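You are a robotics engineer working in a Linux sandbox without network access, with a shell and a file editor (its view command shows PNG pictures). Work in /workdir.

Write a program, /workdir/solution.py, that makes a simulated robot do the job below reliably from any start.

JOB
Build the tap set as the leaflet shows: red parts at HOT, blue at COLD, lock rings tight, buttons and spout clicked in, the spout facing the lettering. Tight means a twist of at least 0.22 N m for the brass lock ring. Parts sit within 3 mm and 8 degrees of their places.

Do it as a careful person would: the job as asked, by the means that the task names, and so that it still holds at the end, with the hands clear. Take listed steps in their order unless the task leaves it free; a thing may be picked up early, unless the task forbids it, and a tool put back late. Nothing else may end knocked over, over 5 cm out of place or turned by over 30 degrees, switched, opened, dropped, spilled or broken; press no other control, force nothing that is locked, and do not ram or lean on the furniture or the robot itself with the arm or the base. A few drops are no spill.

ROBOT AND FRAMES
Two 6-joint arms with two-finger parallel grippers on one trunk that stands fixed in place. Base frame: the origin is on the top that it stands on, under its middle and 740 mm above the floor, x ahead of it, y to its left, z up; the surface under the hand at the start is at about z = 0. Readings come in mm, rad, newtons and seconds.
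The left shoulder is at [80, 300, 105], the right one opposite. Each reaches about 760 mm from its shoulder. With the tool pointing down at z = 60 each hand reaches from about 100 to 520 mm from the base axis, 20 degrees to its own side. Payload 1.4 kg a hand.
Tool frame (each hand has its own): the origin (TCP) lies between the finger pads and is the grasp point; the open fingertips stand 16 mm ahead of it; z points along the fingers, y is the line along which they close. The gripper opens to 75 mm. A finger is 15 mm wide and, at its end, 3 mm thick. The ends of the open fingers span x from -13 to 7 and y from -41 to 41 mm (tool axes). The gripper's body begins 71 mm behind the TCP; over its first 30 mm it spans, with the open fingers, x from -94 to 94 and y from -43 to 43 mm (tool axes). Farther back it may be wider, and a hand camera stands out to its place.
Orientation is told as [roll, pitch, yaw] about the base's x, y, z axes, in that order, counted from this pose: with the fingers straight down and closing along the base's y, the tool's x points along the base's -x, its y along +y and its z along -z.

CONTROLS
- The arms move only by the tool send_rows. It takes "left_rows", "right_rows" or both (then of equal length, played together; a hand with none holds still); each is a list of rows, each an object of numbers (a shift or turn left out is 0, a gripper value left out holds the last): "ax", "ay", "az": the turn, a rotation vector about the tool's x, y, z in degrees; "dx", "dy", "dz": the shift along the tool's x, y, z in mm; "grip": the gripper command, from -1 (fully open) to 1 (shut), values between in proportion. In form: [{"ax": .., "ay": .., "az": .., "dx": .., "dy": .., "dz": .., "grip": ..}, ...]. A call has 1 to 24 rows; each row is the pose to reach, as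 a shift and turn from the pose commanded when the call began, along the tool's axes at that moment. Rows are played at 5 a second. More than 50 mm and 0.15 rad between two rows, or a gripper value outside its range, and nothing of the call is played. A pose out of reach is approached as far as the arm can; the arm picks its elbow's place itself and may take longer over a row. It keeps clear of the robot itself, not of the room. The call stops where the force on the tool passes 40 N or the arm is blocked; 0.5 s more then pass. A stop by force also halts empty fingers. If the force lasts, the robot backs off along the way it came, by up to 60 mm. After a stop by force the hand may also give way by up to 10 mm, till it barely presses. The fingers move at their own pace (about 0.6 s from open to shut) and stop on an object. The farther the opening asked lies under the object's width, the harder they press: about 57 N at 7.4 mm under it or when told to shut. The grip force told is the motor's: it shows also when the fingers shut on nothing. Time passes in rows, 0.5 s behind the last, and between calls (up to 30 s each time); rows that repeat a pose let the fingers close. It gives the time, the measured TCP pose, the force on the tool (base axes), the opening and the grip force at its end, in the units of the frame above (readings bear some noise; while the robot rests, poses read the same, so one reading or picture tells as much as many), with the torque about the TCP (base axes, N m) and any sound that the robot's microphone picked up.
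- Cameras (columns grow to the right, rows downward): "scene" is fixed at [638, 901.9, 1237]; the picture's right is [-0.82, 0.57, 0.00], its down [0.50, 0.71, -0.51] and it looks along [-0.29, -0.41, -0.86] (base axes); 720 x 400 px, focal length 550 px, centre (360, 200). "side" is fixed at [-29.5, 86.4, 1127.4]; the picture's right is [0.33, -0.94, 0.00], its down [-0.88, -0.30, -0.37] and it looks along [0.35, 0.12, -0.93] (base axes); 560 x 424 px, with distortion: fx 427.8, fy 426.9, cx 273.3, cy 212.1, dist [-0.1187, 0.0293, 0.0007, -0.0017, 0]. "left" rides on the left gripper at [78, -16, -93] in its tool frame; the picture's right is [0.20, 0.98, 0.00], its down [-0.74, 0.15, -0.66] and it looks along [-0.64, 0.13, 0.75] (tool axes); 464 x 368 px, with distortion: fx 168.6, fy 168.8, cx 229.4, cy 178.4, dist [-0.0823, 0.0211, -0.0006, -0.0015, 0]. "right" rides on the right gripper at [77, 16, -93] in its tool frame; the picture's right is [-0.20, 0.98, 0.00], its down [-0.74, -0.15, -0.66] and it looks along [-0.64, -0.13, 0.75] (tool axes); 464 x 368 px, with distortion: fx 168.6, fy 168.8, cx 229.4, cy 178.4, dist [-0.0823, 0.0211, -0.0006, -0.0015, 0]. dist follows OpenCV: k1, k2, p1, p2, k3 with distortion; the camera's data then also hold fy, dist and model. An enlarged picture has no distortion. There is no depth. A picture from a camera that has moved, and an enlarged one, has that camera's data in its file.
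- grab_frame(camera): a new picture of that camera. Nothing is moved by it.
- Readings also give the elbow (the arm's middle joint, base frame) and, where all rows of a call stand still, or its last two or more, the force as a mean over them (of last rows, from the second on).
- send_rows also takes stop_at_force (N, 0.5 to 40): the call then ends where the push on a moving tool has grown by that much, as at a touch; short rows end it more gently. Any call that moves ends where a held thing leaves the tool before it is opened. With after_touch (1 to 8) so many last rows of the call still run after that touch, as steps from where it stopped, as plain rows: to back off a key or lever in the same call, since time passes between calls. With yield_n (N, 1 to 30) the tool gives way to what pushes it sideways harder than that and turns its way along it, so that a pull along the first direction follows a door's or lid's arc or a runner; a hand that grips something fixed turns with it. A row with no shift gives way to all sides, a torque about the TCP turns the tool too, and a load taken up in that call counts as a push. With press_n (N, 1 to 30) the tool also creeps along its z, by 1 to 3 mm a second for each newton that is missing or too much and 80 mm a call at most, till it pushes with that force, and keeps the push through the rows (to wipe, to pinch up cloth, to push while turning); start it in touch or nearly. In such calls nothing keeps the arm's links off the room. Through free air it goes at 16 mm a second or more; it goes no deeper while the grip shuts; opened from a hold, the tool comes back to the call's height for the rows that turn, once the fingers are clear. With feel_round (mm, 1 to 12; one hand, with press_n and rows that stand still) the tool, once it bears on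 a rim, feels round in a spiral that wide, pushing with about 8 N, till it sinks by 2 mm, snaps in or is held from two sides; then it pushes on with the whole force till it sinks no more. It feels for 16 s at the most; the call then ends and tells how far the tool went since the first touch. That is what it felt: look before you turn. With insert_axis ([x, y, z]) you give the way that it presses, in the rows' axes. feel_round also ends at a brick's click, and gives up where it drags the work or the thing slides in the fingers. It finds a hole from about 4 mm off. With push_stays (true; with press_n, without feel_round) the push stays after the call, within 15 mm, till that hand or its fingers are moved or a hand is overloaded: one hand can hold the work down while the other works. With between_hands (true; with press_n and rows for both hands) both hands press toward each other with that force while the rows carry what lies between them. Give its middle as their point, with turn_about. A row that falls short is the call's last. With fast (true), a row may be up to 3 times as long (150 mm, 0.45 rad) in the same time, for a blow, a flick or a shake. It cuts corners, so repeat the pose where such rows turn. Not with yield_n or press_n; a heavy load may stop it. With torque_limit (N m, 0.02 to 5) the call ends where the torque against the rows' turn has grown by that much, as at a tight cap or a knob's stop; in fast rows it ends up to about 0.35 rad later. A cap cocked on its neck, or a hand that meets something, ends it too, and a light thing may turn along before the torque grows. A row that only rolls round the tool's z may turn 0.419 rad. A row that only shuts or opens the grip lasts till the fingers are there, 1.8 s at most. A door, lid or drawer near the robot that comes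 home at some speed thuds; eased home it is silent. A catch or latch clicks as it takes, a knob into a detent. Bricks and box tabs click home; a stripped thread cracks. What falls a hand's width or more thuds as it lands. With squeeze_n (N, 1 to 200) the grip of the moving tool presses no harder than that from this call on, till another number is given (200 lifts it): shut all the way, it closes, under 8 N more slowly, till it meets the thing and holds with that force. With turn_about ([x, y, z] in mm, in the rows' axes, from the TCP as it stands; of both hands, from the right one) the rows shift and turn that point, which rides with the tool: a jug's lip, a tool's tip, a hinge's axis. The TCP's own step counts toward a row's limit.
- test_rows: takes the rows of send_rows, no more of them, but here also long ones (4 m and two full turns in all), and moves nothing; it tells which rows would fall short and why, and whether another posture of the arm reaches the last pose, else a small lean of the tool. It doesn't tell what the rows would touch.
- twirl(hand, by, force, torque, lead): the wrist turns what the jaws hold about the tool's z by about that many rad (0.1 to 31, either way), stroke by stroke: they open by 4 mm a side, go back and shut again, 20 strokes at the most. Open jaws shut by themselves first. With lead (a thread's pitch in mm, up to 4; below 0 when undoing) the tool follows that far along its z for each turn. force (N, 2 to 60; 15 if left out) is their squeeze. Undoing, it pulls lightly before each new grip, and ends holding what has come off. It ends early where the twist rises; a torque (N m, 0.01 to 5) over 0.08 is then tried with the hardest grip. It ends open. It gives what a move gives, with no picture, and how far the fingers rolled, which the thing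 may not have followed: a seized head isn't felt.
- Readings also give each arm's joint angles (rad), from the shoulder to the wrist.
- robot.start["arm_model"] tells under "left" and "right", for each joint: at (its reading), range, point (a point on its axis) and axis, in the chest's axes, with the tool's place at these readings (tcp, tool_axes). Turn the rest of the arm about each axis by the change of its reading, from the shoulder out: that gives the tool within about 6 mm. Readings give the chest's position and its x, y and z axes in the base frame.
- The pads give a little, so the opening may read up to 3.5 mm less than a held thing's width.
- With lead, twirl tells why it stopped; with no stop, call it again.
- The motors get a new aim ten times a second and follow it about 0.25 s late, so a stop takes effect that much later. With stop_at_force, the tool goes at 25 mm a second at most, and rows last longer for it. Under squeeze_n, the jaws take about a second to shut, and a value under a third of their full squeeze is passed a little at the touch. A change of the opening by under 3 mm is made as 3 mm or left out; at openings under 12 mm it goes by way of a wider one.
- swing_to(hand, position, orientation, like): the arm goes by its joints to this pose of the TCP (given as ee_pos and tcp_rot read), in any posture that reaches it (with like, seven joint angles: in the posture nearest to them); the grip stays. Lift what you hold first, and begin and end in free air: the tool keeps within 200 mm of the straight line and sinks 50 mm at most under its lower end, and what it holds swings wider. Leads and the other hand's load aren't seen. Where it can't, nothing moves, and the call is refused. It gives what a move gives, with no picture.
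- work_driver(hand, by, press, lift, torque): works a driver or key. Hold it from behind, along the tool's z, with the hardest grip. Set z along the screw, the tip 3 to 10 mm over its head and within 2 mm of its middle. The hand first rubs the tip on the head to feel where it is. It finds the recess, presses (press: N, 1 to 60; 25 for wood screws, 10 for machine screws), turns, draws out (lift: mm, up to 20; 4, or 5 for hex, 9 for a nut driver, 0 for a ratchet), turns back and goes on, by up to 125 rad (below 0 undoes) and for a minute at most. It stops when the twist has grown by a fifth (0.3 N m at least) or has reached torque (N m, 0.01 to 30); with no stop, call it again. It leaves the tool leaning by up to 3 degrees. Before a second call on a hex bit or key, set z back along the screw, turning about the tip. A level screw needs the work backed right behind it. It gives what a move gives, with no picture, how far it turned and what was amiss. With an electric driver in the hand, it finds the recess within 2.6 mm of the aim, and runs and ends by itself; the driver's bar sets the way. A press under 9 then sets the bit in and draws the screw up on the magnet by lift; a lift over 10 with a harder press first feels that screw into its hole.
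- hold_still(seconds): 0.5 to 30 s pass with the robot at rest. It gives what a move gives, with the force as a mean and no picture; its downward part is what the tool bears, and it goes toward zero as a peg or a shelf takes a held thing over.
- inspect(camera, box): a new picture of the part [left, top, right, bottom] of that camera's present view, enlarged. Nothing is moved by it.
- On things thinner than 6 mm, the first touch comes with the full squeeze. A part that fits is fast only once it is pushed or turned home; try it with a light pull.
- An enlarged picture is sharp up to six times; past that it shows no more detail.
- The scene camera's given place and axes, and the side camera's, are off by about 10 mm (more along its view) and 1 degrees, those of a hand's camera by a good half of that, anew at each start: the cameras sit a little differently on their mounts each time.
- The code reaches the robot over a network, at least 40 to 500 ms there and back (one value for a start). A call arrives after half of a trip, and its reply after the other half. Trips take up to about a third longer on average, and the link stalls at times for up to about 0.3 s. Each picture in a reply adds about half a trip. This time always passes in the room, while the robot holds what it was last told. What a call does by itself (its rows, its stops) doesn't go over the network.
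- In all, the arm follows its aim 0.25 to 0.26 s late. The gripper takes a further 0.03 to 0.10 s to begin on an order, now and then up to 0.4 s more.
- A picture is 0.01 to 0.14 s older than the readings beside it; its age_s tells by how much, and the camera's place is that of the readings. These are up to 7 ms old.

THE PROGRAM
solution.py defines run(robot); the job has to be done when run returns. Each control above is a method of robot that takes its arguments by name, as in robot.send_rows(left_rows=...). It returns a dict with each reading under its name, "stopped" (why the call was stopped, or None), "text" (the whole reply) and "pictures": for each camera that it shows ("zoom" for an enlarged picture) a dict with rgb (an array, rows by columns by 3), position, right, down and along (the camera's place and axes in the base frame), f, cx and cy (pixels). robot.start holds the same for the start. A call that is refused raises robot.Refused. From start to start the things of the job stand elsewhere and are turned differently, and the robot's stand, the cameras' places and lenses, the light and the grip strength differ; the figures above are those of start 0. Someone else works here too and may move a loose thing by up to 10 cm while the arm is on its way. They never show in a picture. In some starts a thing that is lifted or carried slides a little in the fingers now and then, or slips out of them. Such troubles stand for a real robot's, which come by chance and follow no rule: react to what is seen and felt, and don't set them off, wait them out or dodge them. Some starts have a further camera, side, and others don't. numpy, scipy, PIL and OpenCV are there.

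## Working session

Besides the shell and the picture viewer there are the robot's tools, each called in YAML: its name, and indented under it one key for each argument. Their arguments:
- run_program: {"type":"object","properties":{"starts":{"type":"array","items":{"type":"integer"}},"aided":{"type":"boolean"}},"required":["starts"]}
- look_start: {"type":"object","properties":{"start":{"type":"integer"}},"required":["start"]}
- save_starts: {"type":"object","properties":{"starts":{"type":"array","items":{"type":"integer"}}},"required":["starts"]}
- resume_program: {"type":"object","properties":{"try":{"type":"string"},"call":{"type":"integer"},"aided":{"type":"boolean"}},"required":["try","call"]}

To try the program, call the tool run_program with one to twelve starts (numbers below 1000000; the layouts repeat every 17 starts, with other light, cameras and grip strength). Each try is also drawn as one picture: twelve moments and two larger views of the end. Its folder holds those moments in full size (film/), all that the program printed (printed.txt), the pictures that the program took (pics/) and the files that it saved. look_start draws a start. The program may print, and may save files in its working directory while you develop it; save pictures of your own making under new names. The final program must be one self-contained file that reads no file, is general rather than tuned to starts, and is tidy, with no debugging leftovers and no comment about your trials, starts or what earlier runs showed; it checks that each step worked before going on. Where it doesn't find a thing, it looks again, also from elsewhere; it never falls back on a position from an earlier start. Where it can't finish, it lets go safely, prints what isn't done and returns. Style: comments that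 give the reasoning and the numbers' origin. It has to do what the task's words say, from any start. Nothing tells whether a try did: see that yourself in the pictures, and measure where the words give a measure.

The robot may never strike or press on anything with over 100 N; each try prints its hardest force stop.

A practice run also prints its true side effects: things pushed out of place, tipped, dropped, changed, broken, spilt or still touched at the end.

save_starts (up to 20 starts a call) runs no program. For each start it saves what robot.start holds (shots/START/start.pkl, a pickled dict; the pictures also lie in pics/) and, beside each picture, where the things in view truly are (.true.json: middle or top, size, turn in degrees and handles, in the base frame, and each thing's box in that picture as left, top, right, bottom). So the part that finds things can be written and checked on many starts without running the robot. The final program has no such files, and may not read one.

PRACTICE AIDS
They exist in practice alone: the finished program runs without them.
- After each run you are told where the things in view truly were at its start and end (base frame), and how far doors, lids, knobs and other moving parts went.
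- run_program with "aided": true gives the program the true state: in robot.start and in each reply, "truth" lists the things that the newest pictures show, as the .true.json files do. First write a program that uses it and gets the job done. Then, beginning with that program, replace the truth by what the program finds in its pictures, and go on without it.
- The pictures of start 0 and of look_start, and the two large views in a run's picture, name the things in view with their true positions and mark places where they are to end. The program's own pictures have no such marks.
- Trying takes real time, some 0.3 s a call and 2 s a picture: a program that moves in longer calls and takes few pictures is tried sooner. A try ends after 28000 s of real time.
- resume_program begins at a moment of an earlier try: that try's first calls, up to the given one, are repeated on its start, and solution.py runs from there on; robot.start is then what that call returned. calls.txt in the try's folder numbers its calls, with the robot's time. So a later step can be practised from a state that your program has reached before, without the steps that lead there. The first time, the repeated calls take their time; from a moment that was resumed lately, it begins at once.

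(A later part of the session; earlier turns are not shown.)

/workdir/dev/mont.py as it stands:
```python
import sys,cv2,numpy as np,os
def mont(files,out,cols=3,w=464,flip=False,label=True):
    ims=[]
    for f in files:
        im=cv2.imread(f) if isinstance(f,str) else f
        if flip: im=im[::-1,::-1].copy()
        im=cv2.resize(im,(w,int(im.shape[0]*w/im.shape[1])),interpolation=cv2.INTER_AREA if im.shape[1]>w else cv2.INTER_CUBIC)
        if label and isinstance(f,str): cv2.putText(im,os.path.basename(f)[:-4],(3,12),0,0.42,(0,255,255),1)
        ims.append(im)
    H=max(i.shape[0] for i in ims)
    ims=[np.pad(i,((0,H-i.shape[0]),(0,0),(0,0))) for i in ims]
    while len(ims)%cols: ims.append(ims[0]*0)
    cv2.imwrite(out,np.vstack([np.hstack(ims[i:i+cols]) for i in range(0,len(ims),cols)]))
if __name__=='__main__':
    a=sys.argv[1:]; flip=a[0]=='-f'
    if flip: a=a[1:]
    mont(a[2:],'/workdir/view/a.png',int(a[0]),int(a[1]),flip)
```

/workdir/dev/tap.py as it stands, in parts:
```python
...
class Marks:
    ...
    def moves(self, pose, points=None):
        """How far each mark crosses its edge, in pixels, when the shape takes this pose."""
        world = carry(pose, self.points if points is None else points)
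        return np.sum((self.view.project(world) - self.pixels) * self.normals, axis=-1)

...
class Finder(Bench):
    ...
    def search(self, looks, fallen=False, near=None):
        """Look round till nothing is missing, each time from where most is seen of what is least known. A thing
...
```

run_program:
  starts: [4007,4010,4011,4012,4013,4014,4015,4016,4024,4027]
  aided: true

```text
start 4007: the program ran to its end; ended at 1324 s after 814 calls; force stops 0; side effects: none; picture: runs/078_start4007/film.png
truly, at the start (base frame, mm): red valve middle [312.0, 143.0, 38.0], turned -12.0 degrees; silver bell cover middle [295.0, -435.0, 19.0], turned -76.0 degrees; gold cross handle middle [411.0, -645.0, 11.0], turned 105.0 degrees; blue valve middle [184.0, -67.0, 38.0], turned 91.0 degrees; silver bell cover middle [450.0, -219.0, 19.0], turned -100.0 degrees; gold cross handle middle [315.0, -560.0, 11.0], turned 59.0 degrees; gold spout collar middle [163.0, 66.0, 7.0], turned -89.0 degrees; brass lock ring middle [180.0, 238.0, 8.0], turned 177.0 degrees; red button middle [185.0, -18.0, 6.0], turned 175.0 degrees; brass lock ring middle [413.0, 236.0, 8.0], turned -59.0 degrees; blue button middle [235.0, -171.0, 6.0], turned -6.0 degrees; silver spout middle [454.0, 78.0, 14.0], turned 164.0 degrees; tap set leaflet middle [631.0, -249.0, 133.0], turned -81.0 degrees; valve block middle [342.0, 69.0, 13.0], turned -92.0 degrees
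truly, at the end (base frame, mm): red valve middle [339.0, -100.0, 86.0], turned -90.0 degrees; silver bell cover middle [339.0, -300.0, 75.0], turned -101.0 degrees; gold cross handle middle [339.0, -300.0, 105.0], turned 180.0 degrees; blue valve middle [339.0, -300.0, 86.0], turned 0.0 degrees; silver bell cover middle [339.0, -101.0, 75.0], turned -78.0 degrees; gold cross handle middle [339.0, -100.0, 105.0], turned 90.0 degrees; gold spout collar middle [340.0, -200.0, 63.0], turned -149.0 degrees; red button middle [339.0, -100.0, 122.0], turned 134.0 degrees; brass lock ring middle [339.0, -100.0, 69.0], turned 130.0 degrees; blue button middle [339.0, -300.0, 122.0], turned -57.0 degrees; silver spout middle [302.0, -199.0, 116.0], turned -91.0 degrees; valve block middle [342.0, 69.0, 13.0], turned -92.0 degrees
The tap set is built.

start 4010: the program ran to its end; ended at 1737 s after 950 calls; force stops 0; side effects: none; picture: runs/078_start4010/film.png
truly, at the start (base frame, mm): red valve middle [218.0, 205.0, 38.0], turned 20.0 degrees; silver bell cover middle [217.0, -433.0, 19.0], turned 169.0 degrees; gold cross handle middle [87.0, -626.0, 11.0], turned -61.0 degrees; blue valve middle [9.0, -122.0, 38.0], turned 21.0 degrees; silver bell cover middle [244.0, -559.0, 19.0], turned 166.0 degrees; gold cross handle middle [322.0, -260.0, 11.0], turned -133.0 degrees; gold spout collar middle [378.0, 91.0, 7.0], turned 115.0 degrees; brass lock ring middle [-19.0, 207.0, 8.0], turned 46.0 degrees; red button middle [122.0, -127.0, 6.0], turned 16.0 degrees; brass lock ring middle [162.0, 180.0, 8.0], turned 62.0 degrees; blue button middle [159.0, -238.0, 6.0], turned 140.0 degrees; silver spout middle [262.0, -9.0, 72.0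], turned -2.0 degrees; tap set leaflet middle [517.0, -198.0, 133.0], turned -95.0 degrees; valve block middle [199.0, 33.0, 13.0], turned -92.0 degrees
truly, at the end (base frame, mm): red valve middle [238.0, -100.0, 86.0], turned 0.0 degrees; silver bell cover middle [238.0, -100.0, 75.0], turned -99.0 degrees; gold cross handle middle [239.0, -300.0, 105.0], turned 0.0 degrees; blue valve middle [239.0, -300.0, 86.0], turned 1.0 degrees; silver bell cover middle [239.0, -300.0, 75.0], turned -139.0 degrees; gold cross handle middle [239.0, -100.0, 105.0], turned 90.0 degrees; gold spout collar middle [238.0, -200.0, 63.0], turned -21.0 degrees; brass lock ring middle [239.0, -300.0, 69.0], turned -162.0 degrees; red button middle [238.0, -100.0, 122.0], turned 37.0 degrees; brass lock ring middle [239.0, -100.0, 69.0], turned 11.0 degrees; blue button middle [239.0, -300.0, 122.0], turned -14.0 degrees; silver spout middle [202.0, -200.0, 116.0], turned -90.0 degrees; valve block middle [198.0, 33.0, 13.0], turned -92.0 degrees
blue button: the left arm cannot get there
blue button: the blue button is not where it was
The tap set is built.

start 4011: the program ran to its end; ended at 1257 s after 824 calls; force stops 0; side effects: none; picture: runs/078_start4011/film.png
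truly, at the start (base frame, mm): red valve middle [632.0, 137.0, 38.0], turned 134.0 degrees; silver bell cover middle [156.0, -335.0, 19.0], turned 68.0 degrees; gold cross handle middle [200.0, -475.0, 11.0], turned -52.0 degrees; blue valve middle [141.0, 116.0, 38.0], turned 99.0 degrees; silver bell cover middle [292.0, -465.0, 19.0], turned 84.0 degrees; gold cross handle middle [81.0, -505.0, 11.0], turned 101.0 degrees; gold spout collar middle [423.0, 270.0, 7.0], turned 98.0 degrees; brass lock ring middle [218.0, 176.0, 8.0], turned 116.0 degrees; red button middle [227.0, -204.0, 6.0], turned 14.0 degrees; brass lock ring middle [329.0, 199.0, 8.0], turned 5.0 degrees; blue button middle [235.0, -332.0, 6.0], turned 19.0 degrees; silver spout middle [421.0, 99.0, 14.0], turned 124.0 degrees; tap set leaflet middle [568.0, -285.0, 133.0], turned -83.0 degrees; valve block middle [344.0, 55.0, 13.0], turned -90.0 degrees
truly, at the end (base frame, mm): red valve middle [339.0, -100.0, 86.0], turned 0.0 degrees; silver bell cover middle [339.0, -100.0, 75.0], turned -88.0 degrees; gold cross handle middle [339.0, -101.0, 105.0], turned 0.0 degrees; blue valve middle [338.0, -300.0, 86.0], turned 0.0 degrees; silver bell cover middle [339.0, -300.0, 75.0], turned 110.0 degrees; gold cross handle middle [339.0, -300.0, 105.0], turned 180.0 degrees; gold spout collar middle [339.0, -199.0, 63.0], turned -1.0 degrees; brass lock ring middle [339.0, -300.0, 69.0], turned 30.0 degrees; red button middle [339.0, -100.0, 122.0], turned -143.0 degrees; brass lock ring middle [339.0, -100.0, 69.0], turned -167.0 degrees; blue button middle [338.0, -300.0, 122.0], turned 101.0 degrees; silver spout middle [302.0, -200.0, 116.0], turned -90.0 degrees; valve block middle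 [344.0, 55.0, 13.0], turned -90.0 degrees
The tap set is built.

start 4012: the program ran to its end; ended at 1371 s after 752 calls; force stops 0; side effects: none; picture: runs/078_start4012/film.png
truly, at the start (base frame, mm): red valve middle [408.0, 296.0, 38.0], turned -75.0 degrees; silver bell cover middle [196.0, 299.0, 19.0], turned 8.0 degrees; gold cross handle middle [221.0, -167.0, 11.0], turned -112.0 degrees; blue valve middle [121.0, 463.0, 38.0], turned 43.0 degrees; silver bell cover middle [314.0, -90.0, 19.0], turned 147.0 degrees; gold cross handle middle [223.0, -69.0, 11.0], turned -10.0 degrees; gold spout collar middle [613.0, 480.0, 7.0], turned 3.0 degrees; brass lock ring middle [361.0, 613.0, 8.0], turned 37.0 degrees; red button middle [118.0, 378.0, 6.0], turned 78.0 degrees; brass lock ring middle [233.0, 543.0, 8.0], turned -80.0 degrees; blue button middle [121.0, 122.0, 6.0], turned -175.0 degrees; silver spout middle [406.0, 413.0, 14.0], turned 96.0 degrees; valve block middle [294.0, 455.0, 13.0], turned -90.0 degrees; tap set leaflet middle [560.0, 102.0, 133.0], turned -88.0 degrees
truly, at the end (base frame, mm): red valve middle [289.0, 300.0, 86.0], turned -90.0 degrees; silver bell cover middle [290.0, 300.0, 75.0], turned -28.0 degrees; gold cross handle middle [288.0, 100.0, 105.0], turned 1.0 degrees; blue valve middle [289.0, 100.0, 86.0], turned 0.0 degrees; silver bell cover middle [288.0, 99.0, 75.0], turned 166.0 degrees; gold cross handle middle [289.0, 300.0, 105.0], turned 90.0 degrees; gold spout collar middle [289.0, 200.0, 63.0], turned -22.0 degrees; brass lock ring middle [289.0, 100.0, 69.0], turned -69.0 degrees; red button middle [289.0, 300.0, 122.0], turned -172.0 degrees; brass lock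 ring middle [289.0, 300.0, 69.0], turned -159.0 degrees; blue button middle [289.0, 100.0, 122.0], turned 145.0 degrees; silver spout middle [252.0, 199.0, 116.0], turned -89.0 degrees; valve block middle [294.0, 455.0, 13.0], turned -90.0 degrees
The tap set is built.

start 4013: the program ran to its end; ended at 1586 s after 854 calls; force stops 0; side effects: none; picture: runs/078_start4013/film.png
truly, at the start (base frame, mm): red valve middle [265.0, -119.0, 38.0], turned 97.0 degrees; silver bell cover middle [320.0, -497.0, 19.0], turned -30.0 degrees; gold cross handle middle [148.0, -547.0, 11.0], turned -168.0 degrees; blue valve middle [149.0, -157.0, 38.0], turned 38.0 degrees; silver bell cover middle [231.0, -293.0, 19.0], turned -81.0 degrees; gold cross handle middle [492.0, -636.0, 11.0], turned 34.0 degrees; gold spout collar middle [514.0, 209.0, 7.0], turned 43.0 degrees; brass lock ring middle [249.0, 191.0, 8.0], turned -28.0 degrees; red button middle [267.0, -191.0, 6.0], turned 16.0 degrees; brass lock ring middle [377.0, 182.0, 8.0], turned 83.0 degrees; blue button middle [194.0, -221.0, 6.0], turned 89.0 degrees; silver spout middle [497.0, 65.0, 14.0], turned 90.0 degrees; tap set leaflet middle [618.0, -321.0, 133.0], turned -93.0 degrees; valve block middle [344.0, 55.0, 13.0], turned -90.0 degrees
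truly, at the end (base frame, mm): red valve middle [339.0, -100.0, 86.0], turned 90.0 degrees; silver bell cover middle [339.0, -300.0, 75.0], turned -77.0 degrees; gold cross handle middle [339.0, -100.0, 105.0], turned -90.0 degrees; blue valve middle [339.0, -300.0, 86.0], turned 0.0 degrees; silver bell cover middle [339.0, -100.0, 75.0], turned 89.0 degrees; gold cross handle middle [339.0, -300.0, 105.0], turned 90.0 degrees; gold spout collar middle [340.0, -200.0, 63.0], turned 15.0 degrees; brass lock ring middle [339.0, -300.0, 69.0], turned -176.0 degrees; red button middle [339.0, -100.0, 122.0], turned 57.0 degrees; brass lock ring middle [339.0, -100.0, 69.0], turned -135.0 degrees; blue button middle [339.0, -300.0, 122.0], turned 92.0 degrees; silver spout middle [302.0, -200.0, 116.0], turned -90.0 degrees; valve block middle [344.0, 55.0, 13.0], turned -90.0 degrees
The tap set is built.

start 4014: the program ran to its end; ended at 1223 s after 818 calls; force stops 0; side effects: none; picture: runs/078_start4014/film.png
truly, at the start (base frame, mm): red valve middle [414.0, -231.0, 38.0], turned 102.0 degrees; silver bell cover middle [412.0, -366.0, 19.0], turned 167.0 degrees; gold cross handle middle [357.0, -628.0, 11.0], turned -65.0 degrees; blue valve middle [547.0, -23.0, 38.0], turned 53.0 degrees; silver bell cover middle [209.0, -473.0, 19.0], turned -22.0 degrees; gold cross handle middle [325.0, -510.0, 11.0], turned 129.0 degrees; gold spout collar middle [439.0, 106.0, 7.0], turned 33.0 degrees; brass lock ring middle [158.0, 73.0, 8.0], turned 178.0 degrees; red button middle [121.0, -145.0, 6.0], turned -156.0 degrees; brass lock ring middle [329.0, 184.0, 8.0], turned -18.0 degrees; blue button middle [182.0, -374.0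, 6.0], turned 32.0 degrees; silver spout middle [348.0, -60.0, 25.0], turned -60.0 degrees; valve block middle [252.0, -11.0, 13.0], turned -86.0 degrees; tap set leaflet middle [591.0, -320.0, 133.0], turned -91.0 degrees
truly, at the end (base frame, mm): red valve middle [339.0, -200.0, 86.0], turned 90.0 degrees; silver bell cover middle [338.0, -201.0, 75.0], turned 96.0 degrees; gold cross handle middle [339.0, -400.0, 105.0], turned 0.0 degrees; blue valve middle [339.0, -401.0, 86.0], turned 0.0 degrees; silver bell cover middle [339.0, -400.0, 75.0], turned 0.0 degrees; gold cross handle middle [339.0, -200.0, 105.0], turned 90.0 degrees; gold spout collar middle [339.0, -300.0, 63.0], turned -3.0 degrees; brass lock ring middle [339.0, -200.0, 69.0], turned 44.0 degrees; red button middle [339.0, -200.0, 122.0], turned 162.0 degrees; brass lock ring middle [339.0, -400.0, 69.0], turned -147.0 degrees; blue button middle [339.0, -401.0, 122.0], turned 83.0 degrees; silver spout middle [302.0, -300.0, 116.0], turned -91.0 degrees; valve block middle [248.0, -2.0, 13.0], turned -88.0 degrees
spout: the right arm stopped: stopped in row 4 (right hand): the held thing left the tool; the commanded pose is now the measured one
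The tap set is built.

start 4015: the program ran to its end; ended at 1331 s after 806 calls; force stops 0; side effects: none; picture: runs/078_start4015/film.png
truly, at the start (base frame, mm): red valve middle [406.0, 212.0, 38.0], turned 127.0 degrees; silver bell cover middle [292.0, 0.0, 19.0], turned -34.0 degrees; gold cross handle middle [409.0, -98.0, 11.0], turned -110.0 degrees; blue valve middle [148.0, 221.0, 38.0], turned 67.0 degrees; silver bell cover middle [422.0, 98.0, 19.0], turned 153.0 degrees; gold cross handle middle [232.0, -191.0, 11.0], turned -39.0 degrees; gold spout collar middle [118.0, 492.0, 7.0], turned 169.0 degrees; brass lock ring middle [230.0, 620.0, 8.0], turned -41.0 degrees; red button middle [209.0, 435.0, 6.0], turned 31.0 degrees; brass lock ring middle [361.0, 636.0, 8.0], turned -96.0 degrees; blue button middle [183.0, 266.0, 6.0], turned 34.0 degrees; silver spout middle [362.0, 413.0, 44.0], turned 69.0 degrees; tap set leaflet middle [627.0, 214.0, 133.0], turned -102.0 degrees; valve block middle [344.0, 508.0, 13.0], turned -89.0 degrees
truly, at the end (base frame, mm): red valve middle [339.0, 350.0, 86.0], turned 90.0 degrees; silver bell cover middle [339.0, 150.0, 75.0], turned -16.0 degrees; gold cross handle middle [339.0, 350.0, 105.0], turned -90.0 degrees; blue valve middle [339.0, 150.0, 86.0], turned -179.0 degrees; silver bell cover middle [339.0, 350.0, 75.0], turned 114.0 degrees; gold cross handle middle [339.0, 150.0, 105.0], turned 0.0 degrees; gold spout collar middle [339.0, 251.0, 63.0], turned 91.0 degrees; red button middle [339.0, 350.0, 122.0], turned -1.0 degrees; brass lock ring middle [339.0, 350.0, 69.0], turned -151.0 degrees; blue button middle [339.0, 150.0, 122.0], turned -26.0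 degrees; silver spout middle [302.0, 249.0, 116.0], turned -88.0 degrees; valve block middle [344.0, 507.0, 13.0], turned -89.0 degrees
spout: the fingers met something on their way
The tap set is built.

start 4016: the program ran to its end; ended at 1352 s after 897 calls; force stops 0; side effects: none; picture: runs/078_start4016/film.png
truly, at the start (base frame, mm): red valve middle [378.0, 172.0, 38.0], turned -134.0 degrees; silver bell cover middle [155.0, -507.0, 19.0], turned 120.0 degrees; gold cross handle middle [506.0, -594.0, 11.0], turned 55.0 degrees; blue valve middle [252.0, -388.0, 38.0], turned 50.0 degrees; silver bell cover middle [315.0, -556.0, 19.0], turned 134.0 degrees; gold cross handle middle [311.0, -679.0, 11.0], turned -101.0 degrees; gold spout collar middle [177.0, 60.0, 7.0], turned -168.0 degrees; brass lock ring middle [189.0, 136.0, 8.0], turned -95.0 degrees; red button middle [145.0, -206.0, 6.0], turned -70.0 degrees; brass lock ring middle [354.0, 55.0, 8.0], turned -17.0 degrees; blue button middle [253.0, -213.0, 6.0], turned -129.0 degrees; silver spout middle [476.0, 8.0, 14.0], turned 50.0 degrees; tap set leaflet middle [629.0, -317.0, 133.0], turned -89.0 degrees; valve block middle [353.0, -33.0, 13.0], turned -86.0 degrees
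truly, at the end (base frame, mm): red valve middle [339.0, -200.0, 86.0], turned 180.0 degrees; silver bell cover middle [339.0, -401.0, 75.0], turned 157.0 degrees; gold cross handle middle [340.0, -200.0, 105.0], turned 90.0 degrees; blue valve middle [339.0, -400.0, 86.0], turned 90.0 degrees; silver bell cover middle [340.0, -200.0, 75.0], turned -166.0 degrees; gold cross handle middle [339.0, -400.0, 105.0], turned 0.0 degrees; gold spout collar middle [340.0, -300.0, 63.0], turned 118.0 degrees; brass lock ring middle [339.0, -400.0, 69.0], turned 151.0 degrees; red button middle [339.0, -200.0, 122.0], turned -55.0 degrees; brass lock ring middle [339.0, -200.0, 69.0], turned -74.0 degrees; blue button middle [339.0, -400.0, 122.0], turned -153.0 degrees; silver spout middle [302.0, -300.0, 116.0], turned -89.0 degrees; valve block middle [353.0, -33.0, 13.0], turned -86.0 degrees
lock ring: the right arm stopped: stopped in row 6 (right hand): the held thing left the tool; the commanded pose is now the measured one
spout: the right arm stopped: stopped in row 13 (right hand): the held thing left the tool; the commanded pose is now the measured one
spout: the spout does not sit at its place
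The tap set is built.

start 4024: the program ran to its end; ended at 1224 s after 779 calls; force stops 0; side effects: none; picture: runs/078_start4024/film.png
truly, at the start (base frame, mm): red valve middle [312.0, 143.0, 38.0], turned -12.0 degrees; silver bell cover middle [295.0, -435.0, 19.0], turned -76.0 degrees; gold cross handle middle [411.0, -645.0, 11.0], turned 105.0 degrees; blue valve middle [184.0, -67.0, 38.0], turned 91.0 degrees; silver bell cover middle [450.0, -219.0, 19.0], turned -100.0 degrees; gold cross handle middle [315.0, -560.0, 11.0], turned 59.0 degrees; gold spout collar middle [163.0, 66.0, 7.0], turned -89.0 degrees; brass lock ring middle [180.0, 238.0, 8.0], turned 177.0 degrees; red button middle [185.0, -18.0, 6.0], turned 175.0 degrees; brass lock ring middle [413.0, 236.0, 8.0], turned -59.0 degrees; blue button middle [235.0, -171.0, 6.0], turned -6.0 degrees; silver spout middle [454.0, 78.0, 14.0], turned 164.0 degrees; tap set leaflet middle [631.0, -249.0, 133.0], turned -81.0 degrees; valve block middle [342.0, 69.0, 13.0], turned -92.0 degrees
truly, at the end (base frame, mm): red valve middle [339.0, -100.0, 86.0], turned -90.0 degrees; silver bell cover middle [339.0, -299.0, 75.0], turned 18.0 degrees; gold cross handle middle [339.0, -300.0, 105.0], turned -180.0 degrees; silver bell cover middle [338.0, -100.0, 75.0], turned -78.0 degrees; gold cross handle middle [339.0, -100.0, 105.0], turned 90.0 degrees; gold spout collar middle [339.0, -200.0, 63.0], turned -139.0 degrees; brass lock ring middle [339.0, -300.0, 69.0], turned 113.0 degrees; red button middle [339.0, -100.0, 122.0], turned 156.0 degrees; brass lock ring middle [339.0, -100.0, 69.0], turned -172.0 degrees; blue button middle [339.0,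 -300.0, 122.0], turned -75.0 degrees; silver spout middle [302.0, -200.0, 116.0], turned -91.0 degrees; valve block middle [342.0, 69.0, 13.0], turned -92.0 degrees
The tap set is built.

start 4027: the program ran to its end; ended at 1403 s after 831 calls; force stops 0; side effects: none; picture: runs/078_start4027/film.png
truly, at the start (base frame, mm): red valve middle [218.0, 205.0, 38.0], turned 20.0 degrees; silver bell cover middle [217.0, -433.0, 19.0], turned 169.0 degrees; gold cross handle middle [87.0, -626.0, 11.0], turned -61.0 degrees; blue valve middle [9.0, -122.0, 38.0], turned 21.0 degrees; silver bell cover middle [244.0, -559.0, 19.0], turned 166.0 degrees; gold cross handle middle [322.0, -260.0, 11.0], turned -133.0 degrees; gold spout collar middle [378.0, 91.0, 7.0], turned 115.0 degrees; brass lock ring middle [-19.0, 207.0, 8.0], turned 46.0 degrees; red button middle [122.0, -127.0, 6.0], turned 16.0 degrees; brass lock ring middle [162.0, 180.0, 8.0], turned 62.0 degrees; blue button middle [159.0, -238.0, 6.0], turned 140.0 degrees; silver spout middle [262.0, -9.0, 72.0], turned -2.0 degrees; tap set leaflet middle [517.0, -198.0, 133.0], turned -95.0 degrees; valve block middle [199.0, 33.0, 13.0], turned -92.0 degrees
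truly, at the end (base frame, mm): red valve middle [239.0, -100.0, 86.0], turned -90.0 degrees; silver bell cover middle [239.0, -100.0, 75.0], turned -101.0 degrees; gold cross handle middle [239.0, -300.0, 105.0], turned 0.0 degrees; blue valve middle [239.0, -300.0, 86.0], turned 1.0 degrees; silver bell cover middle [239.0, -300.0, 75.0], turned -137.0 degrees; gold cross handle middle [238.0, -100.0, 105.0], turned 0.0 degrees; gold spout collar middle [239.0, -200.0, 63.0], turned -13.0 degrees; brass lock ring middle [239.0, -300.0, 69.0], turned 56.0 degrees; red button middle [239.0, -100.0, 122.0], turned -2.0 degrees; brass lock ring middle [239.0, -100.0, 69.0], turned 12.0 degrees; blue button middle [239.0, -300.0, 122.0], turned 138.0 degrees; silver spout middle [202.0, -200.0, 116.0], turned -90.0 degrees; valve block middle [199.0, 33.0, 13.0], turned -92.0 degrees
The tap set is built.
```

```bash
cd /workdir; for s in 4007 4024; do d=runs/078_start$s; awk '/STEP spout/{f=1} f' $d/log.txt | grep -E "grip|held|low|seat|TROUB" | cut -c1-150 | head -16; t=$(awk '/STEP spout/{print $1; exit}' $d/log.txt); awk -v t=$t '$1>t' $d/moves.txt | grep -B3 -A1 " lower " | cut -c1-170 | tail -14; done; echo; python3 - <<'EOF'
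import glob,re
import numpy as np
rows=[]
for f in glob.glob('/workdir/runs/07[0268]_start*/moves.txt'):
    for l in open(f):
        m=re.search(r'F \[(.*)\]',l)
        if not m: continue
        F=np.array(m.group(1).split(),float)
        if np.linalg.norm(F)>16 and ' press ' not in l: rows.append((np.linalg.norm(F),f.split('/')[3],l.strip()[:160]))
for r in sorted(rows,reverse=True)[:30]: print('%.0f'%r[0],r[1],r[2])
print(len(rows))
EOF
```

```text
1144 grip left spout [454.58  75.18  15.14] lean 10.15 opening 37
1175 #144 held spout 0.64 [ 0.07  0.32  0.87 -0.18  0.88 -0.38] [ 71.26   0.07 -16.64]
1183 #145 held spout 0.63 [-0.04  0.09 -0.08 -0.12  0.05  0.19] [ 71.31   0.03 -16.75]
1203 grip right spout [163.21 -52.74  14.01] lean 18.04 opening 37
1224 #147 held spout 0.53 [-0.06 -0.8   0.3   0.03  0.05 -3.1 ] [52.98 -0.06 17.72]
1236 #148 held spout 0.54 [ 0.04  0.62 -0.02 -0.3   0.19  0.8 ] [53.15  0.01 17.13]
1236 #149 seat seat 0.59 [-0.46  0.09 -0.82  0.05  0.22 -0.6 ]
1250 low [-0.21 -0.07 -4.92 -0.07  0.7  -0.01] [ 0. -0.]
1254 grip right spout [ 324.89 -237.03  112.6 ] lean 11.10 opening 37
1262 #150 seat seat 0.56 [-0.15 -0.05  0.16  0.04  0.04  0.13]
1282 #152 held spout 0.65 [ 0.94  1.18  1.18  0.82 -0.43 -1.04] [ 8.5   1.18 76.97]
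1299 #153 seat seat 0.57 [-0.26 -0.19 -0.59 -0.04  0.15 -0.15]
1304 #155 seat seat 0.67 [-0.95  1.71  1.99 -0.07  0.02  0.12]
1313 #157 seat seat 0.62 [ 1.24 -1.84  0.41  0.2   0.06 -0.27]
1319 #159 seat seat 0.59 [-0.48 -0.63 -0.38 -0.06 -0.14 -0.04]
1191 l glide reach 2 at [162.7 -15.8  22.2] q [-71.  16.  94.  67. -12. -79.] cmd-read [-0.91 -0.29 -1.26  0.27  0.47 -0.53] F [-0.5  0.8 -2.4]
1192 l glide reach 2 at [163.1 -15.9  22.2] q [-70.  16.  94.  67. -12. -79.] cmd-read [-1.03 -0.08 -1.33  0.03  0.41 -0.62] F [-0.4  2.6 -1.6]
1193 l glide lower 3 at [164.4 -17.2  19.1] q [-70.  16.  95.  66. -12. -79.] cmd-read [-0.95  0.47 -0.2  -0.24  0.28 -0.75] F [-0.4 -0.6  2.8]
1194 l glide lower 3 at [164.7 -17.3  18.3] q [-70.  17.  95.  66. -12. -79.] cmd-read [-1.06  0.72  0.07 -0.66  0.14 -0.82] F [ 1.1 -1.   3.1]
1195 l glide let_go 2 at [166.7 -16.1  18.7] q [-70.  16.  95.  66. -12. -78.] cmd-read [-0.96 -0.04 -0.84  0.19  0.12 -0.82] F [-0.4 -0.7 -0.6]
--
1242 r glide reach 2 at [ 336.4 -199.3  131.5] q [ 48. -27. 135.  16.  61.  27.] cmd-read [ 0.4   0.06 -1.32 -0.15  1.78  0.64] F [-0.2  1.1 -1.8]
1243 r glide reach 2 at [ 336.4 -198.   132.9] q [ 48. -27. 135.  17.  61.  27.] cmd-read [ 0.34  0.04 -0.82 -0.69  1.42 -0.03] F [-0.2 -2.5 -3.5]
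1244 r glide reach 2 at [ 337.1 -198.9  134.7] q [ 48. -27. 135.  17.  61.  27.] cmd-read [ 0.19 -0.6  -0.22 -1.15  0.99 -0.4 ] F [ 1.1  1.4 -3. ]
1246 r glide lower 3 at [ 335.1 -199.2  125.7] q [ 48. -26. 135.  17.  61.  27.] cmd-read [ 0.19  0.23  0.13 -1.25  0.79 -0.13] F [-0.9  0.7  0.3]
1247 r glide lower 3 at [ 336.1 -197.7  115.8] q [ 48. -25. 137.  13.  61.  27.] cmd-read [ 0.1  -0.32  0.13 -0.62  0.64 -0.39] F [ 2.3 -3.1 -0.4]
1248 r glide lower 3 at [ 336.1 -198.2  106.9] q [ 48. -24. 139.  10.  61.  28.] cmd-read [ 0.2   0.05 -0.03 -0.41  0.67 -0.54] F [ 0.2 -1.2 -2. ]
1250 r glide lower 3 at [ 336.9 -198.   106.3] q [ 48. -23. 140.   8.  61.  27.] cmd-read [ 0.06  0.05  0.3  -0.26  0.19  0.42] F [-0.7  0.   2.4]
1250 r glide let_go 2 at [ 336.3 -197.5  106.8] q [ 48. -23. 139.   9.  62.  27.] cmd-read [-0.06 -0.29 -0.67 -0.75  0.71 -0.53] F [ 0.8 -1.8 -3.3]
1052 grip left spout [450.61  77.43  15.18] lean 10.59 opening 37
1081 #129 held spout 0.59 [-1.57 -0.02  0.19  0.03  1.63 -2.07] [ 85.36 -23.95 -16.2 ]
1088 #130 held spout 0.55 [-0.17 -0.05  0.02 -0.28  0.08  0.25] [ 85.31 -24.11 -16.14]
1105 grip right spout [158.31 -38.85  14.11] lean 10.31 opening 37
1128 #132 held spout 0.55 [-8.24  2.99  2.39  0.8   6.14 -2.65] [73.49 -8.24 11.28]
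1140 #133 held spout 0.54 [-0.1   0.04  0.    0.07  0.11  0.27] [73.48 -8.34 11.24]
1140 #134 seat seat 0.67 [-0.74 -0.97 -1.64  0.05  0.07 -0.93]
1154 low [ 0.56  0.23 -5.42 -0.04  0.25 -0.12] [-0.  0.]
1158 grip right spout [ 323.82 -237.24  112.6 ] lean 11.10 opening 37
1166 #135 seat seat 0.69 [ 0.61 -0.68 -0.    0.05  0.11 -0.05]
1190 #137 held spout 0.63 [ 0.36  0.6   0.92  0.55 -0.14 -0.39] [ 9.01  0.6  76.75]
1206 #138 seat seat 0.72 [-0.11  0.45 -0.38 -0.02  0.16 -0.17]
1214 #140 seat seat 0.58 [ 0.16  0.44 -0.39  0.02  0.11  0.17]
1219 #142 seat seat 0.59 [-0.38  1.2   0.73  0.09 -0.02  0.05]
1219 MEM 344 now 221 ['run', 'build', 'straighten', 'look_on_seat', 'zoom_on', 'zoom']
1094 l glide reach 2 at [162.4   5.9  23.3] q [-69.  13.  98.  69. -11. -83.] cmd-read [-0.39 -1.14 -0.61  0.03  0.67 -0.26] F [-0.1 -0.4 -4.6]
1094 l glide reach 2 at [162.5   3.1  25.7] q [-69.  13.  97.  69. -11. -83.] cmd-read [-0.41 -1.03 -0.42 -0.24  0.67 -0.37] F [ 1.  -1.1 -2.7]
1096 l glide lower 3 at [162.2   3.9  21.1] q [-69.  13.  98.  68. -11. -83.] cmd-read [-0.17  0.32  0.06 -0.27  0.48 -0.13] F [-0.8  2.4 -0.2]
1097 l glide lower 3 at [162.5   3.7  20.6] q [-69.  13.  98.  68. -11. -83.] cmd-read [-0.28  0.71  0.61 -1.09  0.35 -0.26] F [ 0.  -1.3  4.8]
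1098 l glide let_go 2 at [162.7   3.8  20.9] q [-69.  13.  98.  68. -11. -83.] cmd-read [-0.17 -0.31 -0.07 -0.12  0.27 -0.08] F [-1.4  0.7 -0.9]
--
1147 r glide reach 2 at [ 334.4 -199.1  148.3] q [ 51. -31. 143.  -5.  67.  18.] cmd-read [ 0.28 -0.06 -0.47 -1.39  0.75 -0.15] F [ 0.4 -1.9 -2.9]
1148 r glide reach 2 at [ 335.5 -199.9  152.2] q [ 50. -31. 143.  -6.  67.  18.] cmd-read [ 0.27 -0.74 -0.35 -0.98  0.57  0.02] F [-0.6  2.  -2.8]
1149 r glide reach 2 at [ 334.  -198.3  149.4] q [ 51. -31. 143.  -5.  67.  18.] cmd-read [ 0.07 -0.57 -0.43 -1.22  0.39 -0.13] F [-0.2 -0.6 -3. ]
1150 r glide lower 3 at [ 334.6 -197.6  141.7] q [ 51. -29. 144.  -7.  67.  18.] cmd-read [-0.04 -0.03  0.74 -1.42  0.24 -0.44] F [ 0.  -0.4  1.3]
1152 r glide lower 3 at [ 334.4 -198.4  134.3] q [ 51. -28. 146. -10.  67.  18.] cmd-read [ 0.02  0.22  0.41 -0.83  0.2  -0.25] F [ 0.2 -0.2  0.7]
1153 r glide lower 3 at [ 334.2 -197.8  126.2] q [ 51. -26. 147. -13.  67.  19.] cmd-read [-0.21 -0.14  0.5  -0.9  -0.18 -0.55] F [0.5 0.8 1.2]
1154 r glide lower 3 at [ 334.9 -198.2  124. ] q [ 51. -26. 148. -15.  67.  18.] cmd-read [-0.04  0.16  0.52 -0.36 -0.1   0.09] F [-0.9 -0.1  2.4]
1155 r glide let_go 2 at [ 334.8 -198.   124.4] q [ 51. -25. 148. -16.  68.  18.] cmd-read [ 0.01 -0.51 -0.44 -0.48  0.18  0.19] F [-0.9  0.1 -1.4]

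0
```

```bash
cd /workdir; cat > solution.py <<'EOF'
import cv2, numpy as np
def run(robot):
    s=robot.start
    for k,v in s.items():
        if k.startswith('right') or k in('clock','stopped','text'): print(k,v)
    for cam in 'scene','side','right','left':
        try:
            r=robot.grab_frame(camera=cam); cv2.imwrite(cam+'.png',r['pictures'][cam]['rgb'][:,:,::-1])
            if cam=='scene': print([(t['name'],t['centre'],t['yaw'],t['tilt']) for t in r['truth']])
        except Exception as e: print(cam,e)
    r=robot.inspect(camera='scene',box=[260,90,480,290]); cv2.imwrite('zoom.png',r['pictures']['zoom']['rgb'][:,:,::-1])
EOF
sed -n 812,828p runs/077_start4007/calls.txt
```

```text
812 1291.0 s send_rows
813 1293.3 s send_rows
814 1293.5 s inspect
815 1296.3 s inspect
816 1298.0 s send_rows
817 1299.1 s send_rows
818 1300.2 s send_rows
819 1301.2 s send_rows
820 1302.3 s send_rows
821 1303.6 s send_rows
822 1304.8 s send_rows
823 1306.1 s send_rows
824 1307.3 s send_rows
825 1308.2 s swing_to
826 1309.0 s swing_to
827 1309.9 s swing_to
828 1311.0 s send_rows
```

resume_program:
  try: "077_start4007"
  call: 823
  aided: true

```text
start 4007: the program ran to its end; ended at 1307 s after 5 calls; force stops 0; side effects: tap spout is still touched; tap spout does not stay where it was left; picture: runs/079_start4007/film.png
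truly, at the start (base frame, mm): red valve middle [312.0, 143.0, 38.0], turned -12.0 degrees; silver bell cover middle [295.0, -435.0, 19.0], turned -76.0 degrees; gold cross handle middle [411.0, -645.0, 11.0], turned 105.0 degrees; blue valve middle [184.0, -67.0, 38.0], turned 91.0 degrees; silver bell cover middle [450.0, -219.0, 19.0], turned -100.0 degrees; gold cross handle middle [315.0, -560.0, 11.0], turned 59.0 degrees; gold spout collar middle [163.0, 66.0, 7.0], turned -89.0 degrees; brass lock ring middle [180.0, 238.0, 8.0], turned 177.0 degrees; red button middle [185.0, -18.0, 6.0], turned 175.0 degrees; brass lock ring middle [413.0, 236.0, 8.0], turned -59.0 degrees; blue button middle [235.0, -171.0, 6.0], turned -6.0 degrees; silver spout middle [454.0, 78.0, 14.0], turned 164.0 degrees; tap set leaflet middle [631.0, -249.0, 133.0], turned -81.0 degrees; valve block middle [342.0, 69.0, 13.0], turned -92.0 degrees
truly, at the end (base frame, mm): silver bell cover middle [338.0, -301.0, 75.0], turned -83.0 degrees; gold cross handle middle [339.0, -300.0, 105.0], turned -180.0 degrees; silver bell cover middle [339.0, -100.0, 75.0], turned -79.0 degrees; gold cross handle middle [339.0, -100.0, 105.0], turned 90.0 degrees; gold spout collar middle [340.0, -200.0, 63.0], turned -149.0 degrees; red button middle [339.0, -100.0, 122.0], turned 145.0 degrees; blue button middle [339.0, -300.0, 122.0], turned -86.0 degrees; silver spout middle [331.0, -229.0, 127.0], turned -19.0 degrees; valve block middle [342.0, 69.0, 13.0], turned -92.0 degrees; tap set leaflet middle [631.0, -249.0, 133.0], turned -81.0 degrees
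stopped None
text clock: 1306.1
left_ee_pos: [251.4, 303.5, 263.1]
left_tcp_rot: [-0.037, -0.522, 0.072]
left_ft_force: [0.2, -0.1, -0.2]
left_torque: [0.01, -0.03, 0.01]
left_opening: 38.4
left_grip_force: 0.1
left_joint angles: [-0.042, -0.445, 0.0, 1.62, 1.443, 1.55, 0.026]
left_elbow: [-33.0, 296.2, 343.0]
right_ee_pos: [337.3, -191.8, 129.0]
right_tcp_rot: [-1.92, -1.384, 1.618]
right_ft_force: [0.2, -2.3, 22.2]
right_torque: [-1.08, 0.69, 0.16]
right_opening: 20.9
right_grip_force: 50.8
right_joint angles: [0.948, -0.042, 0.0, 2.923, -1.506, 2.808, -0.36]
right_elbow: [65.1, -293.0, 369.2]
right joints allow a turn about the tool's z of: [0.524, -0.349]
chest position: [-0.1, -0.0, 105.1]
chest axes: [[1.0, 0.0, 0.0002], [0.0, 1.0, -0.0001], [-0.0002, 0.0001, 1.0]]
clock 1306.1
right_ee_pos [337.3, -191.8, 129.0]
right_tcp_rot [-1.92, -1.384, 1.618]
right_ft_force [0.2, -2.3, 22.2]
right_torque [-1.08, 0.69, 0.16]
right_opening 20.9
right_grip_force 50.8
right_joint angles [0.948, -0.042, 0.0, 2.923, -1.506, 2.808, -0.36]
right_elbow [65.1, -293.0, 369.2]
right joints allow a turn about the tool's z of [0.524, -0.349]
[('red valve', [339.0, -100.0, 86.0], -89.0, 0), ('silver bell cover', [338.0, -301.0, 75.0], -83.0, 0), ('gold cross handle', [339.0, -300.0, 105.0], -180.0, 0), ('blue valve', [339.0, -300.0, 86.0], 0.0, 0), ('silver bell cover', [339.0, -100.0, 75.0], -79.0, 0), ('gold cross handle', [339.0, -100.0, 105.0], 90.0, 0), ('gold spout collar', [340.0, -200.0, 63.0], -149.0, 0), ('red button', [339.0, -100.0, 122.0], 145.0, 0), ('brass lock ring', [339.0, -100.0, 69.0], -120.0, 0), ('blue button', [339.0, -300.0, 122.0], -86.0, 0), ('silver spout', [332.0, -229.0, 127.0], -19.0, 8), ('valve block', [342.0, 69.0, 13.0], -92.0, 0), ('tap set leaflet', [631.0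, -249.0, 133.0], -81.0, 0)]
```

```bash
cd /workdir; cp dev/final_077.py solution.py; d=runs/079_start4007; python3 dev/mont.py 2 760 $d/zoom.png $d/scene.png $d/right.png $d/left.png; sed -n 1,140p src/g_bench.py
```

```text
# ----------------------------------------------------------------------------------------------
# What is known of the table, and the choice of grips
# ----------------------------------------------------------------------------------------------

POLE = (lathe([(0, 0), (50, 0), (50, 30), (38, 30), (38, 70), (0, 70)], DARK)
        + lathe([(0, 0), (24, 0), (24, 530), (0, 530)], DARK).moved(shift(z=55) @ turn('y', -18)))
FOOT = block(-38, 38, -102, 102, 0, 4, DARK) + lathe([(0, 4), (38, 4), (38, 150), (0, 150)], DARK)
HOVER, LIFT = 45.0, 35.0      # mm: where a part is looked at before the grip, and how far it is raised after it


def tightness(arm, tools, opening=40.0):
    """The cost of being near the end of the arm's range."""
    room = arm.room(tools, opening)
    return np.where(room > 0.5, np.maximum(15 - room, 0) + 30 * np.maximum(5 - room, 0), np.inf)


def seat_opening(kind):
    """How wide the fingers open to let a part go on its seat. The spout then leans over by some 7 mm."""
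    return 55.0 if kind is SPOUT else opening_for(kind.grips.widths.max())


def raised(arm, tools):
    """The poses after lifting: straight up, and also back where the arm is at full stretch."""
    up = shift(z=LIFT) @ tools
    return np.where((arm.room(up) > 3)[..., None, None], up, up @ shift(z=-30))


def backed(arm, tools, distance):
    """The poses after drawing the open fingers off a part: along themselves, or more upward where the arm would
    fold up too far. That is by 40 degrees at most, the slope of a finger's back, which else would hook the spout."""
    slants = np.multiply.outer([0, 1], np.clip(np.degrees(np.arctan2(tools[..., 2, 0], -tools[..., 2, 2])), -40, 40))
    along, upward = arm.room(tools @ turn('y', -slants) @ shift(z=-HOVER) @ turn('y', slants))
    slant = np.where((along < 12) & (upward > along + 2), slants[1], 0)
    return tools @ turn('y', -slant) @ shift(z=-np.multiply.outer(distance, np.ones_like(slant))) @ turn('y', slant)


class Bench:
    """The things on the table, and plans for handling them. Plans are compared by their costs, in which a degree
    of the hand's lean counts about 1; the other weights rank the risks against that."""

    def __init__(self, robot):
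        self.link = Link(robot)
        self.arms = [Arm(self.link, name) for name in ('left', 'right')]
        self.main = self.deck = None      # the arm nearer to the deck fits all parts; the other passes it the far ones
        self.things, self.hot_side = [], 0
        self.busy = None           # the arm at work and the part that it deals with
        self.failed_grips = []     # (arm, pose of the tool)
        self.lost = []             # things that are no longer where they were, but may still be near there

    def other(self, arm):
        return self.arms[arm is self.arms[0]]

    def choose(self, main):
        self.main = main
        for arm in self.arms:
            self.other(arm).neighbour = arm.skeleton(self.parked(arm))

    def standing(self, without=None):
        """All that stands on the table, as (shape, pose)."""
        loads = [arm.load for arm in self.arms]
        found = [(POLE, np.eye(4))] + [(FOOT, shift(*arm.base[:2])) for arm in self.arms]
        found += [(thing.shape, thing.pose) for thing in self.things if thing is not without and thing not in loads]
        return found + [(DECK, self.deck)] * (self.deck is not None)

    def parked(self, arm):
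        """Where an arm waits. The main arm swings outward, so the other can get at parts close to its foot."""
        return arm.around(95, 340, 260, 30) if arm is self.main else arm.around(0, 190, 260, 30)

    def within_reach(self, points):
        """The part of the table that is searched: round the main arm, and up to the other arm's foot."""
        near = [norm(points[..., :2] - arm.base[:2], axis=-1) < 660 for arm in self.arms]
        aside = points[..., 1] * self.main.side
        return (near[0] | near[1]) & (points[..., 0] > -45) & (aside > -345) & (aside < 790)

    def heights(self, arm, without=None):
        """What this arm has to keep clear of; that includes the other arm, parked."""
        other = self.other(arm)
        hand = self.parked(other)
        body = other.limbs(hand) + [(shape, hand) for shape in (fingers(75), BODY, CAMERA, WRIST)]
        return Heights(self.standing(without) + body + [(thing.shape, thing.pose) for thing in self.lost])

    @staticmethod
    def pose_costs(arm, tools, openings, heights, backs=(0,)):
        """A cost for each pose of the tool, about in degrees of lean, which also has to be free when the fingers
        are drawn off by the given distances. It is infinite where the pose cannot be taken and rises steeply
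        before that, so that a plan still works if the part sits a little differently in the fingers."""
        costs = angle(tools[:, :3, 2], -UP) + 0.15 * np.abs(arm.joints(tools)[:, 5])      # little roll of the wrist
        openings = np.broadcast_to(openings, len(tools))
        for back, opening in itertools.product(backs, np.unique(openings)):
            left = np.flatnonzero(np.isfinite(costs) & (openings == opening))
            for part in np.array_split(left, len(left) // 1000 + 1):
                poses = backed(arm, tools[part], back) if back else tools[part]
                sunk = arm_depths(arm, poses, heights)      # the links are rounder than their model
                costs[part] += np.where(sunk < 10, 8 * np.maximum(sunk + 3, 0), np.inf)
                costs[part] += tightness(arm, poses, opening) / (3 if back else 1)
                fine = np.isfinite(costs[part])
                points = carry(poses[fine], hand_cloud(opening))
                depths = [np.max(heights.at(points, margin) - points[..., 2], axis=-1) for margin in (0, 2, 6, 14)]
                nearness = [60, 8, 3, 1] @ np.clip(np.add(depths, [[0.8], [0.8], [2.5], [0]]), 0, 10)
                costs[part[fine]] += np.where(depths[0] < 1.5, nearness, np.inf)
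        return costs

    def grip_costs(self, arm, kind, poses, numbers, heights):
        """The cost of taking a part that lies in each of these poses by the grip of that number."""
        tools = poses @ kind.grips.before[numbers]
        costs, steep = np.full(len(tools), np.inf), angle(tools[:, :3, 2], -UP) < 61
        tools, numbers = tools[steep], numbers[steep]
        far = np.maximum(norm(tools[:, :2, 3] - arm.base[:2], axis=1) - 520, 0)      # friction spoils fine moves there
        costs[steep] = (kind.grips.costs[numbers] + 0.4 * far + tightness(arm, raised(arm, tools)) / 3
                        + self.pose_costs(arm, tools, kind.grips.openings[numbers], heights, (0, HOVER / 2, HOVER)))
        return costs

    def best_grips(self, arm, thing, extra=0.0):
        """The numbers of a thing's grips that this arm can make where the thing is now, and their costs, best
        first. They are tried in the order of their own costs (plus the extra ones) till there are enough."""
        grips, heights = thing.kind.grips, self.heights(arm, thing)
        tools, extra = thing.pose @ grips.before, np.broadcast_to(extra, len(grips.costs))
        least = grips.costs + extra + angle(tools[:, :3, 2], -UP)
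        costs = np.full(len(least), np.inf)
        for part in np.array_split(np.argsort(least), len(least) // 2000 + 1):
            if np.sum(costs < least[part[0]] + 25) > 500 and norm(thing.middle[:2] - arm.base[:2]) > 160:
                break
            costs[part] = extra[part] + self.grip_costs(arm, thing.kind, thing.pose, part, heights)
        order = np.flatnonzero(np.isfinite(costs))
        costs[order] += self.penalties(arm, tools[order])
        order = order[np.argsort(costs[order])]
        return order, costs[order]

    def penalties(self, arm, tools):
        """What these poses of the tool cost more for being like those in which a grip has failed."""
        total = np.zeros(len(tools))
        for failed in [tool for owner, tool in self.failed_grips if owner is arm and len(tools)]:
            apart = gap(failed, tools)
            total += 80 * np.exp(-(norm(apart[:, :3], axis=1) / 20) ** 2 - (norm(apart[:, 3:], axis=1) / 30) ** 2)
        return total

    def seat_costs(self, kind, y, grips, heights):
        """For each grip and each turn of the part on its seat, the cost of fitting it. The spout is turned
        home afterwards, which costs the more the farther it has to go."""
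        tools = (self.deck @ shift(y=y) @ kind.turns @ grips[:, None]).reshape(-1, 4, 4)
```

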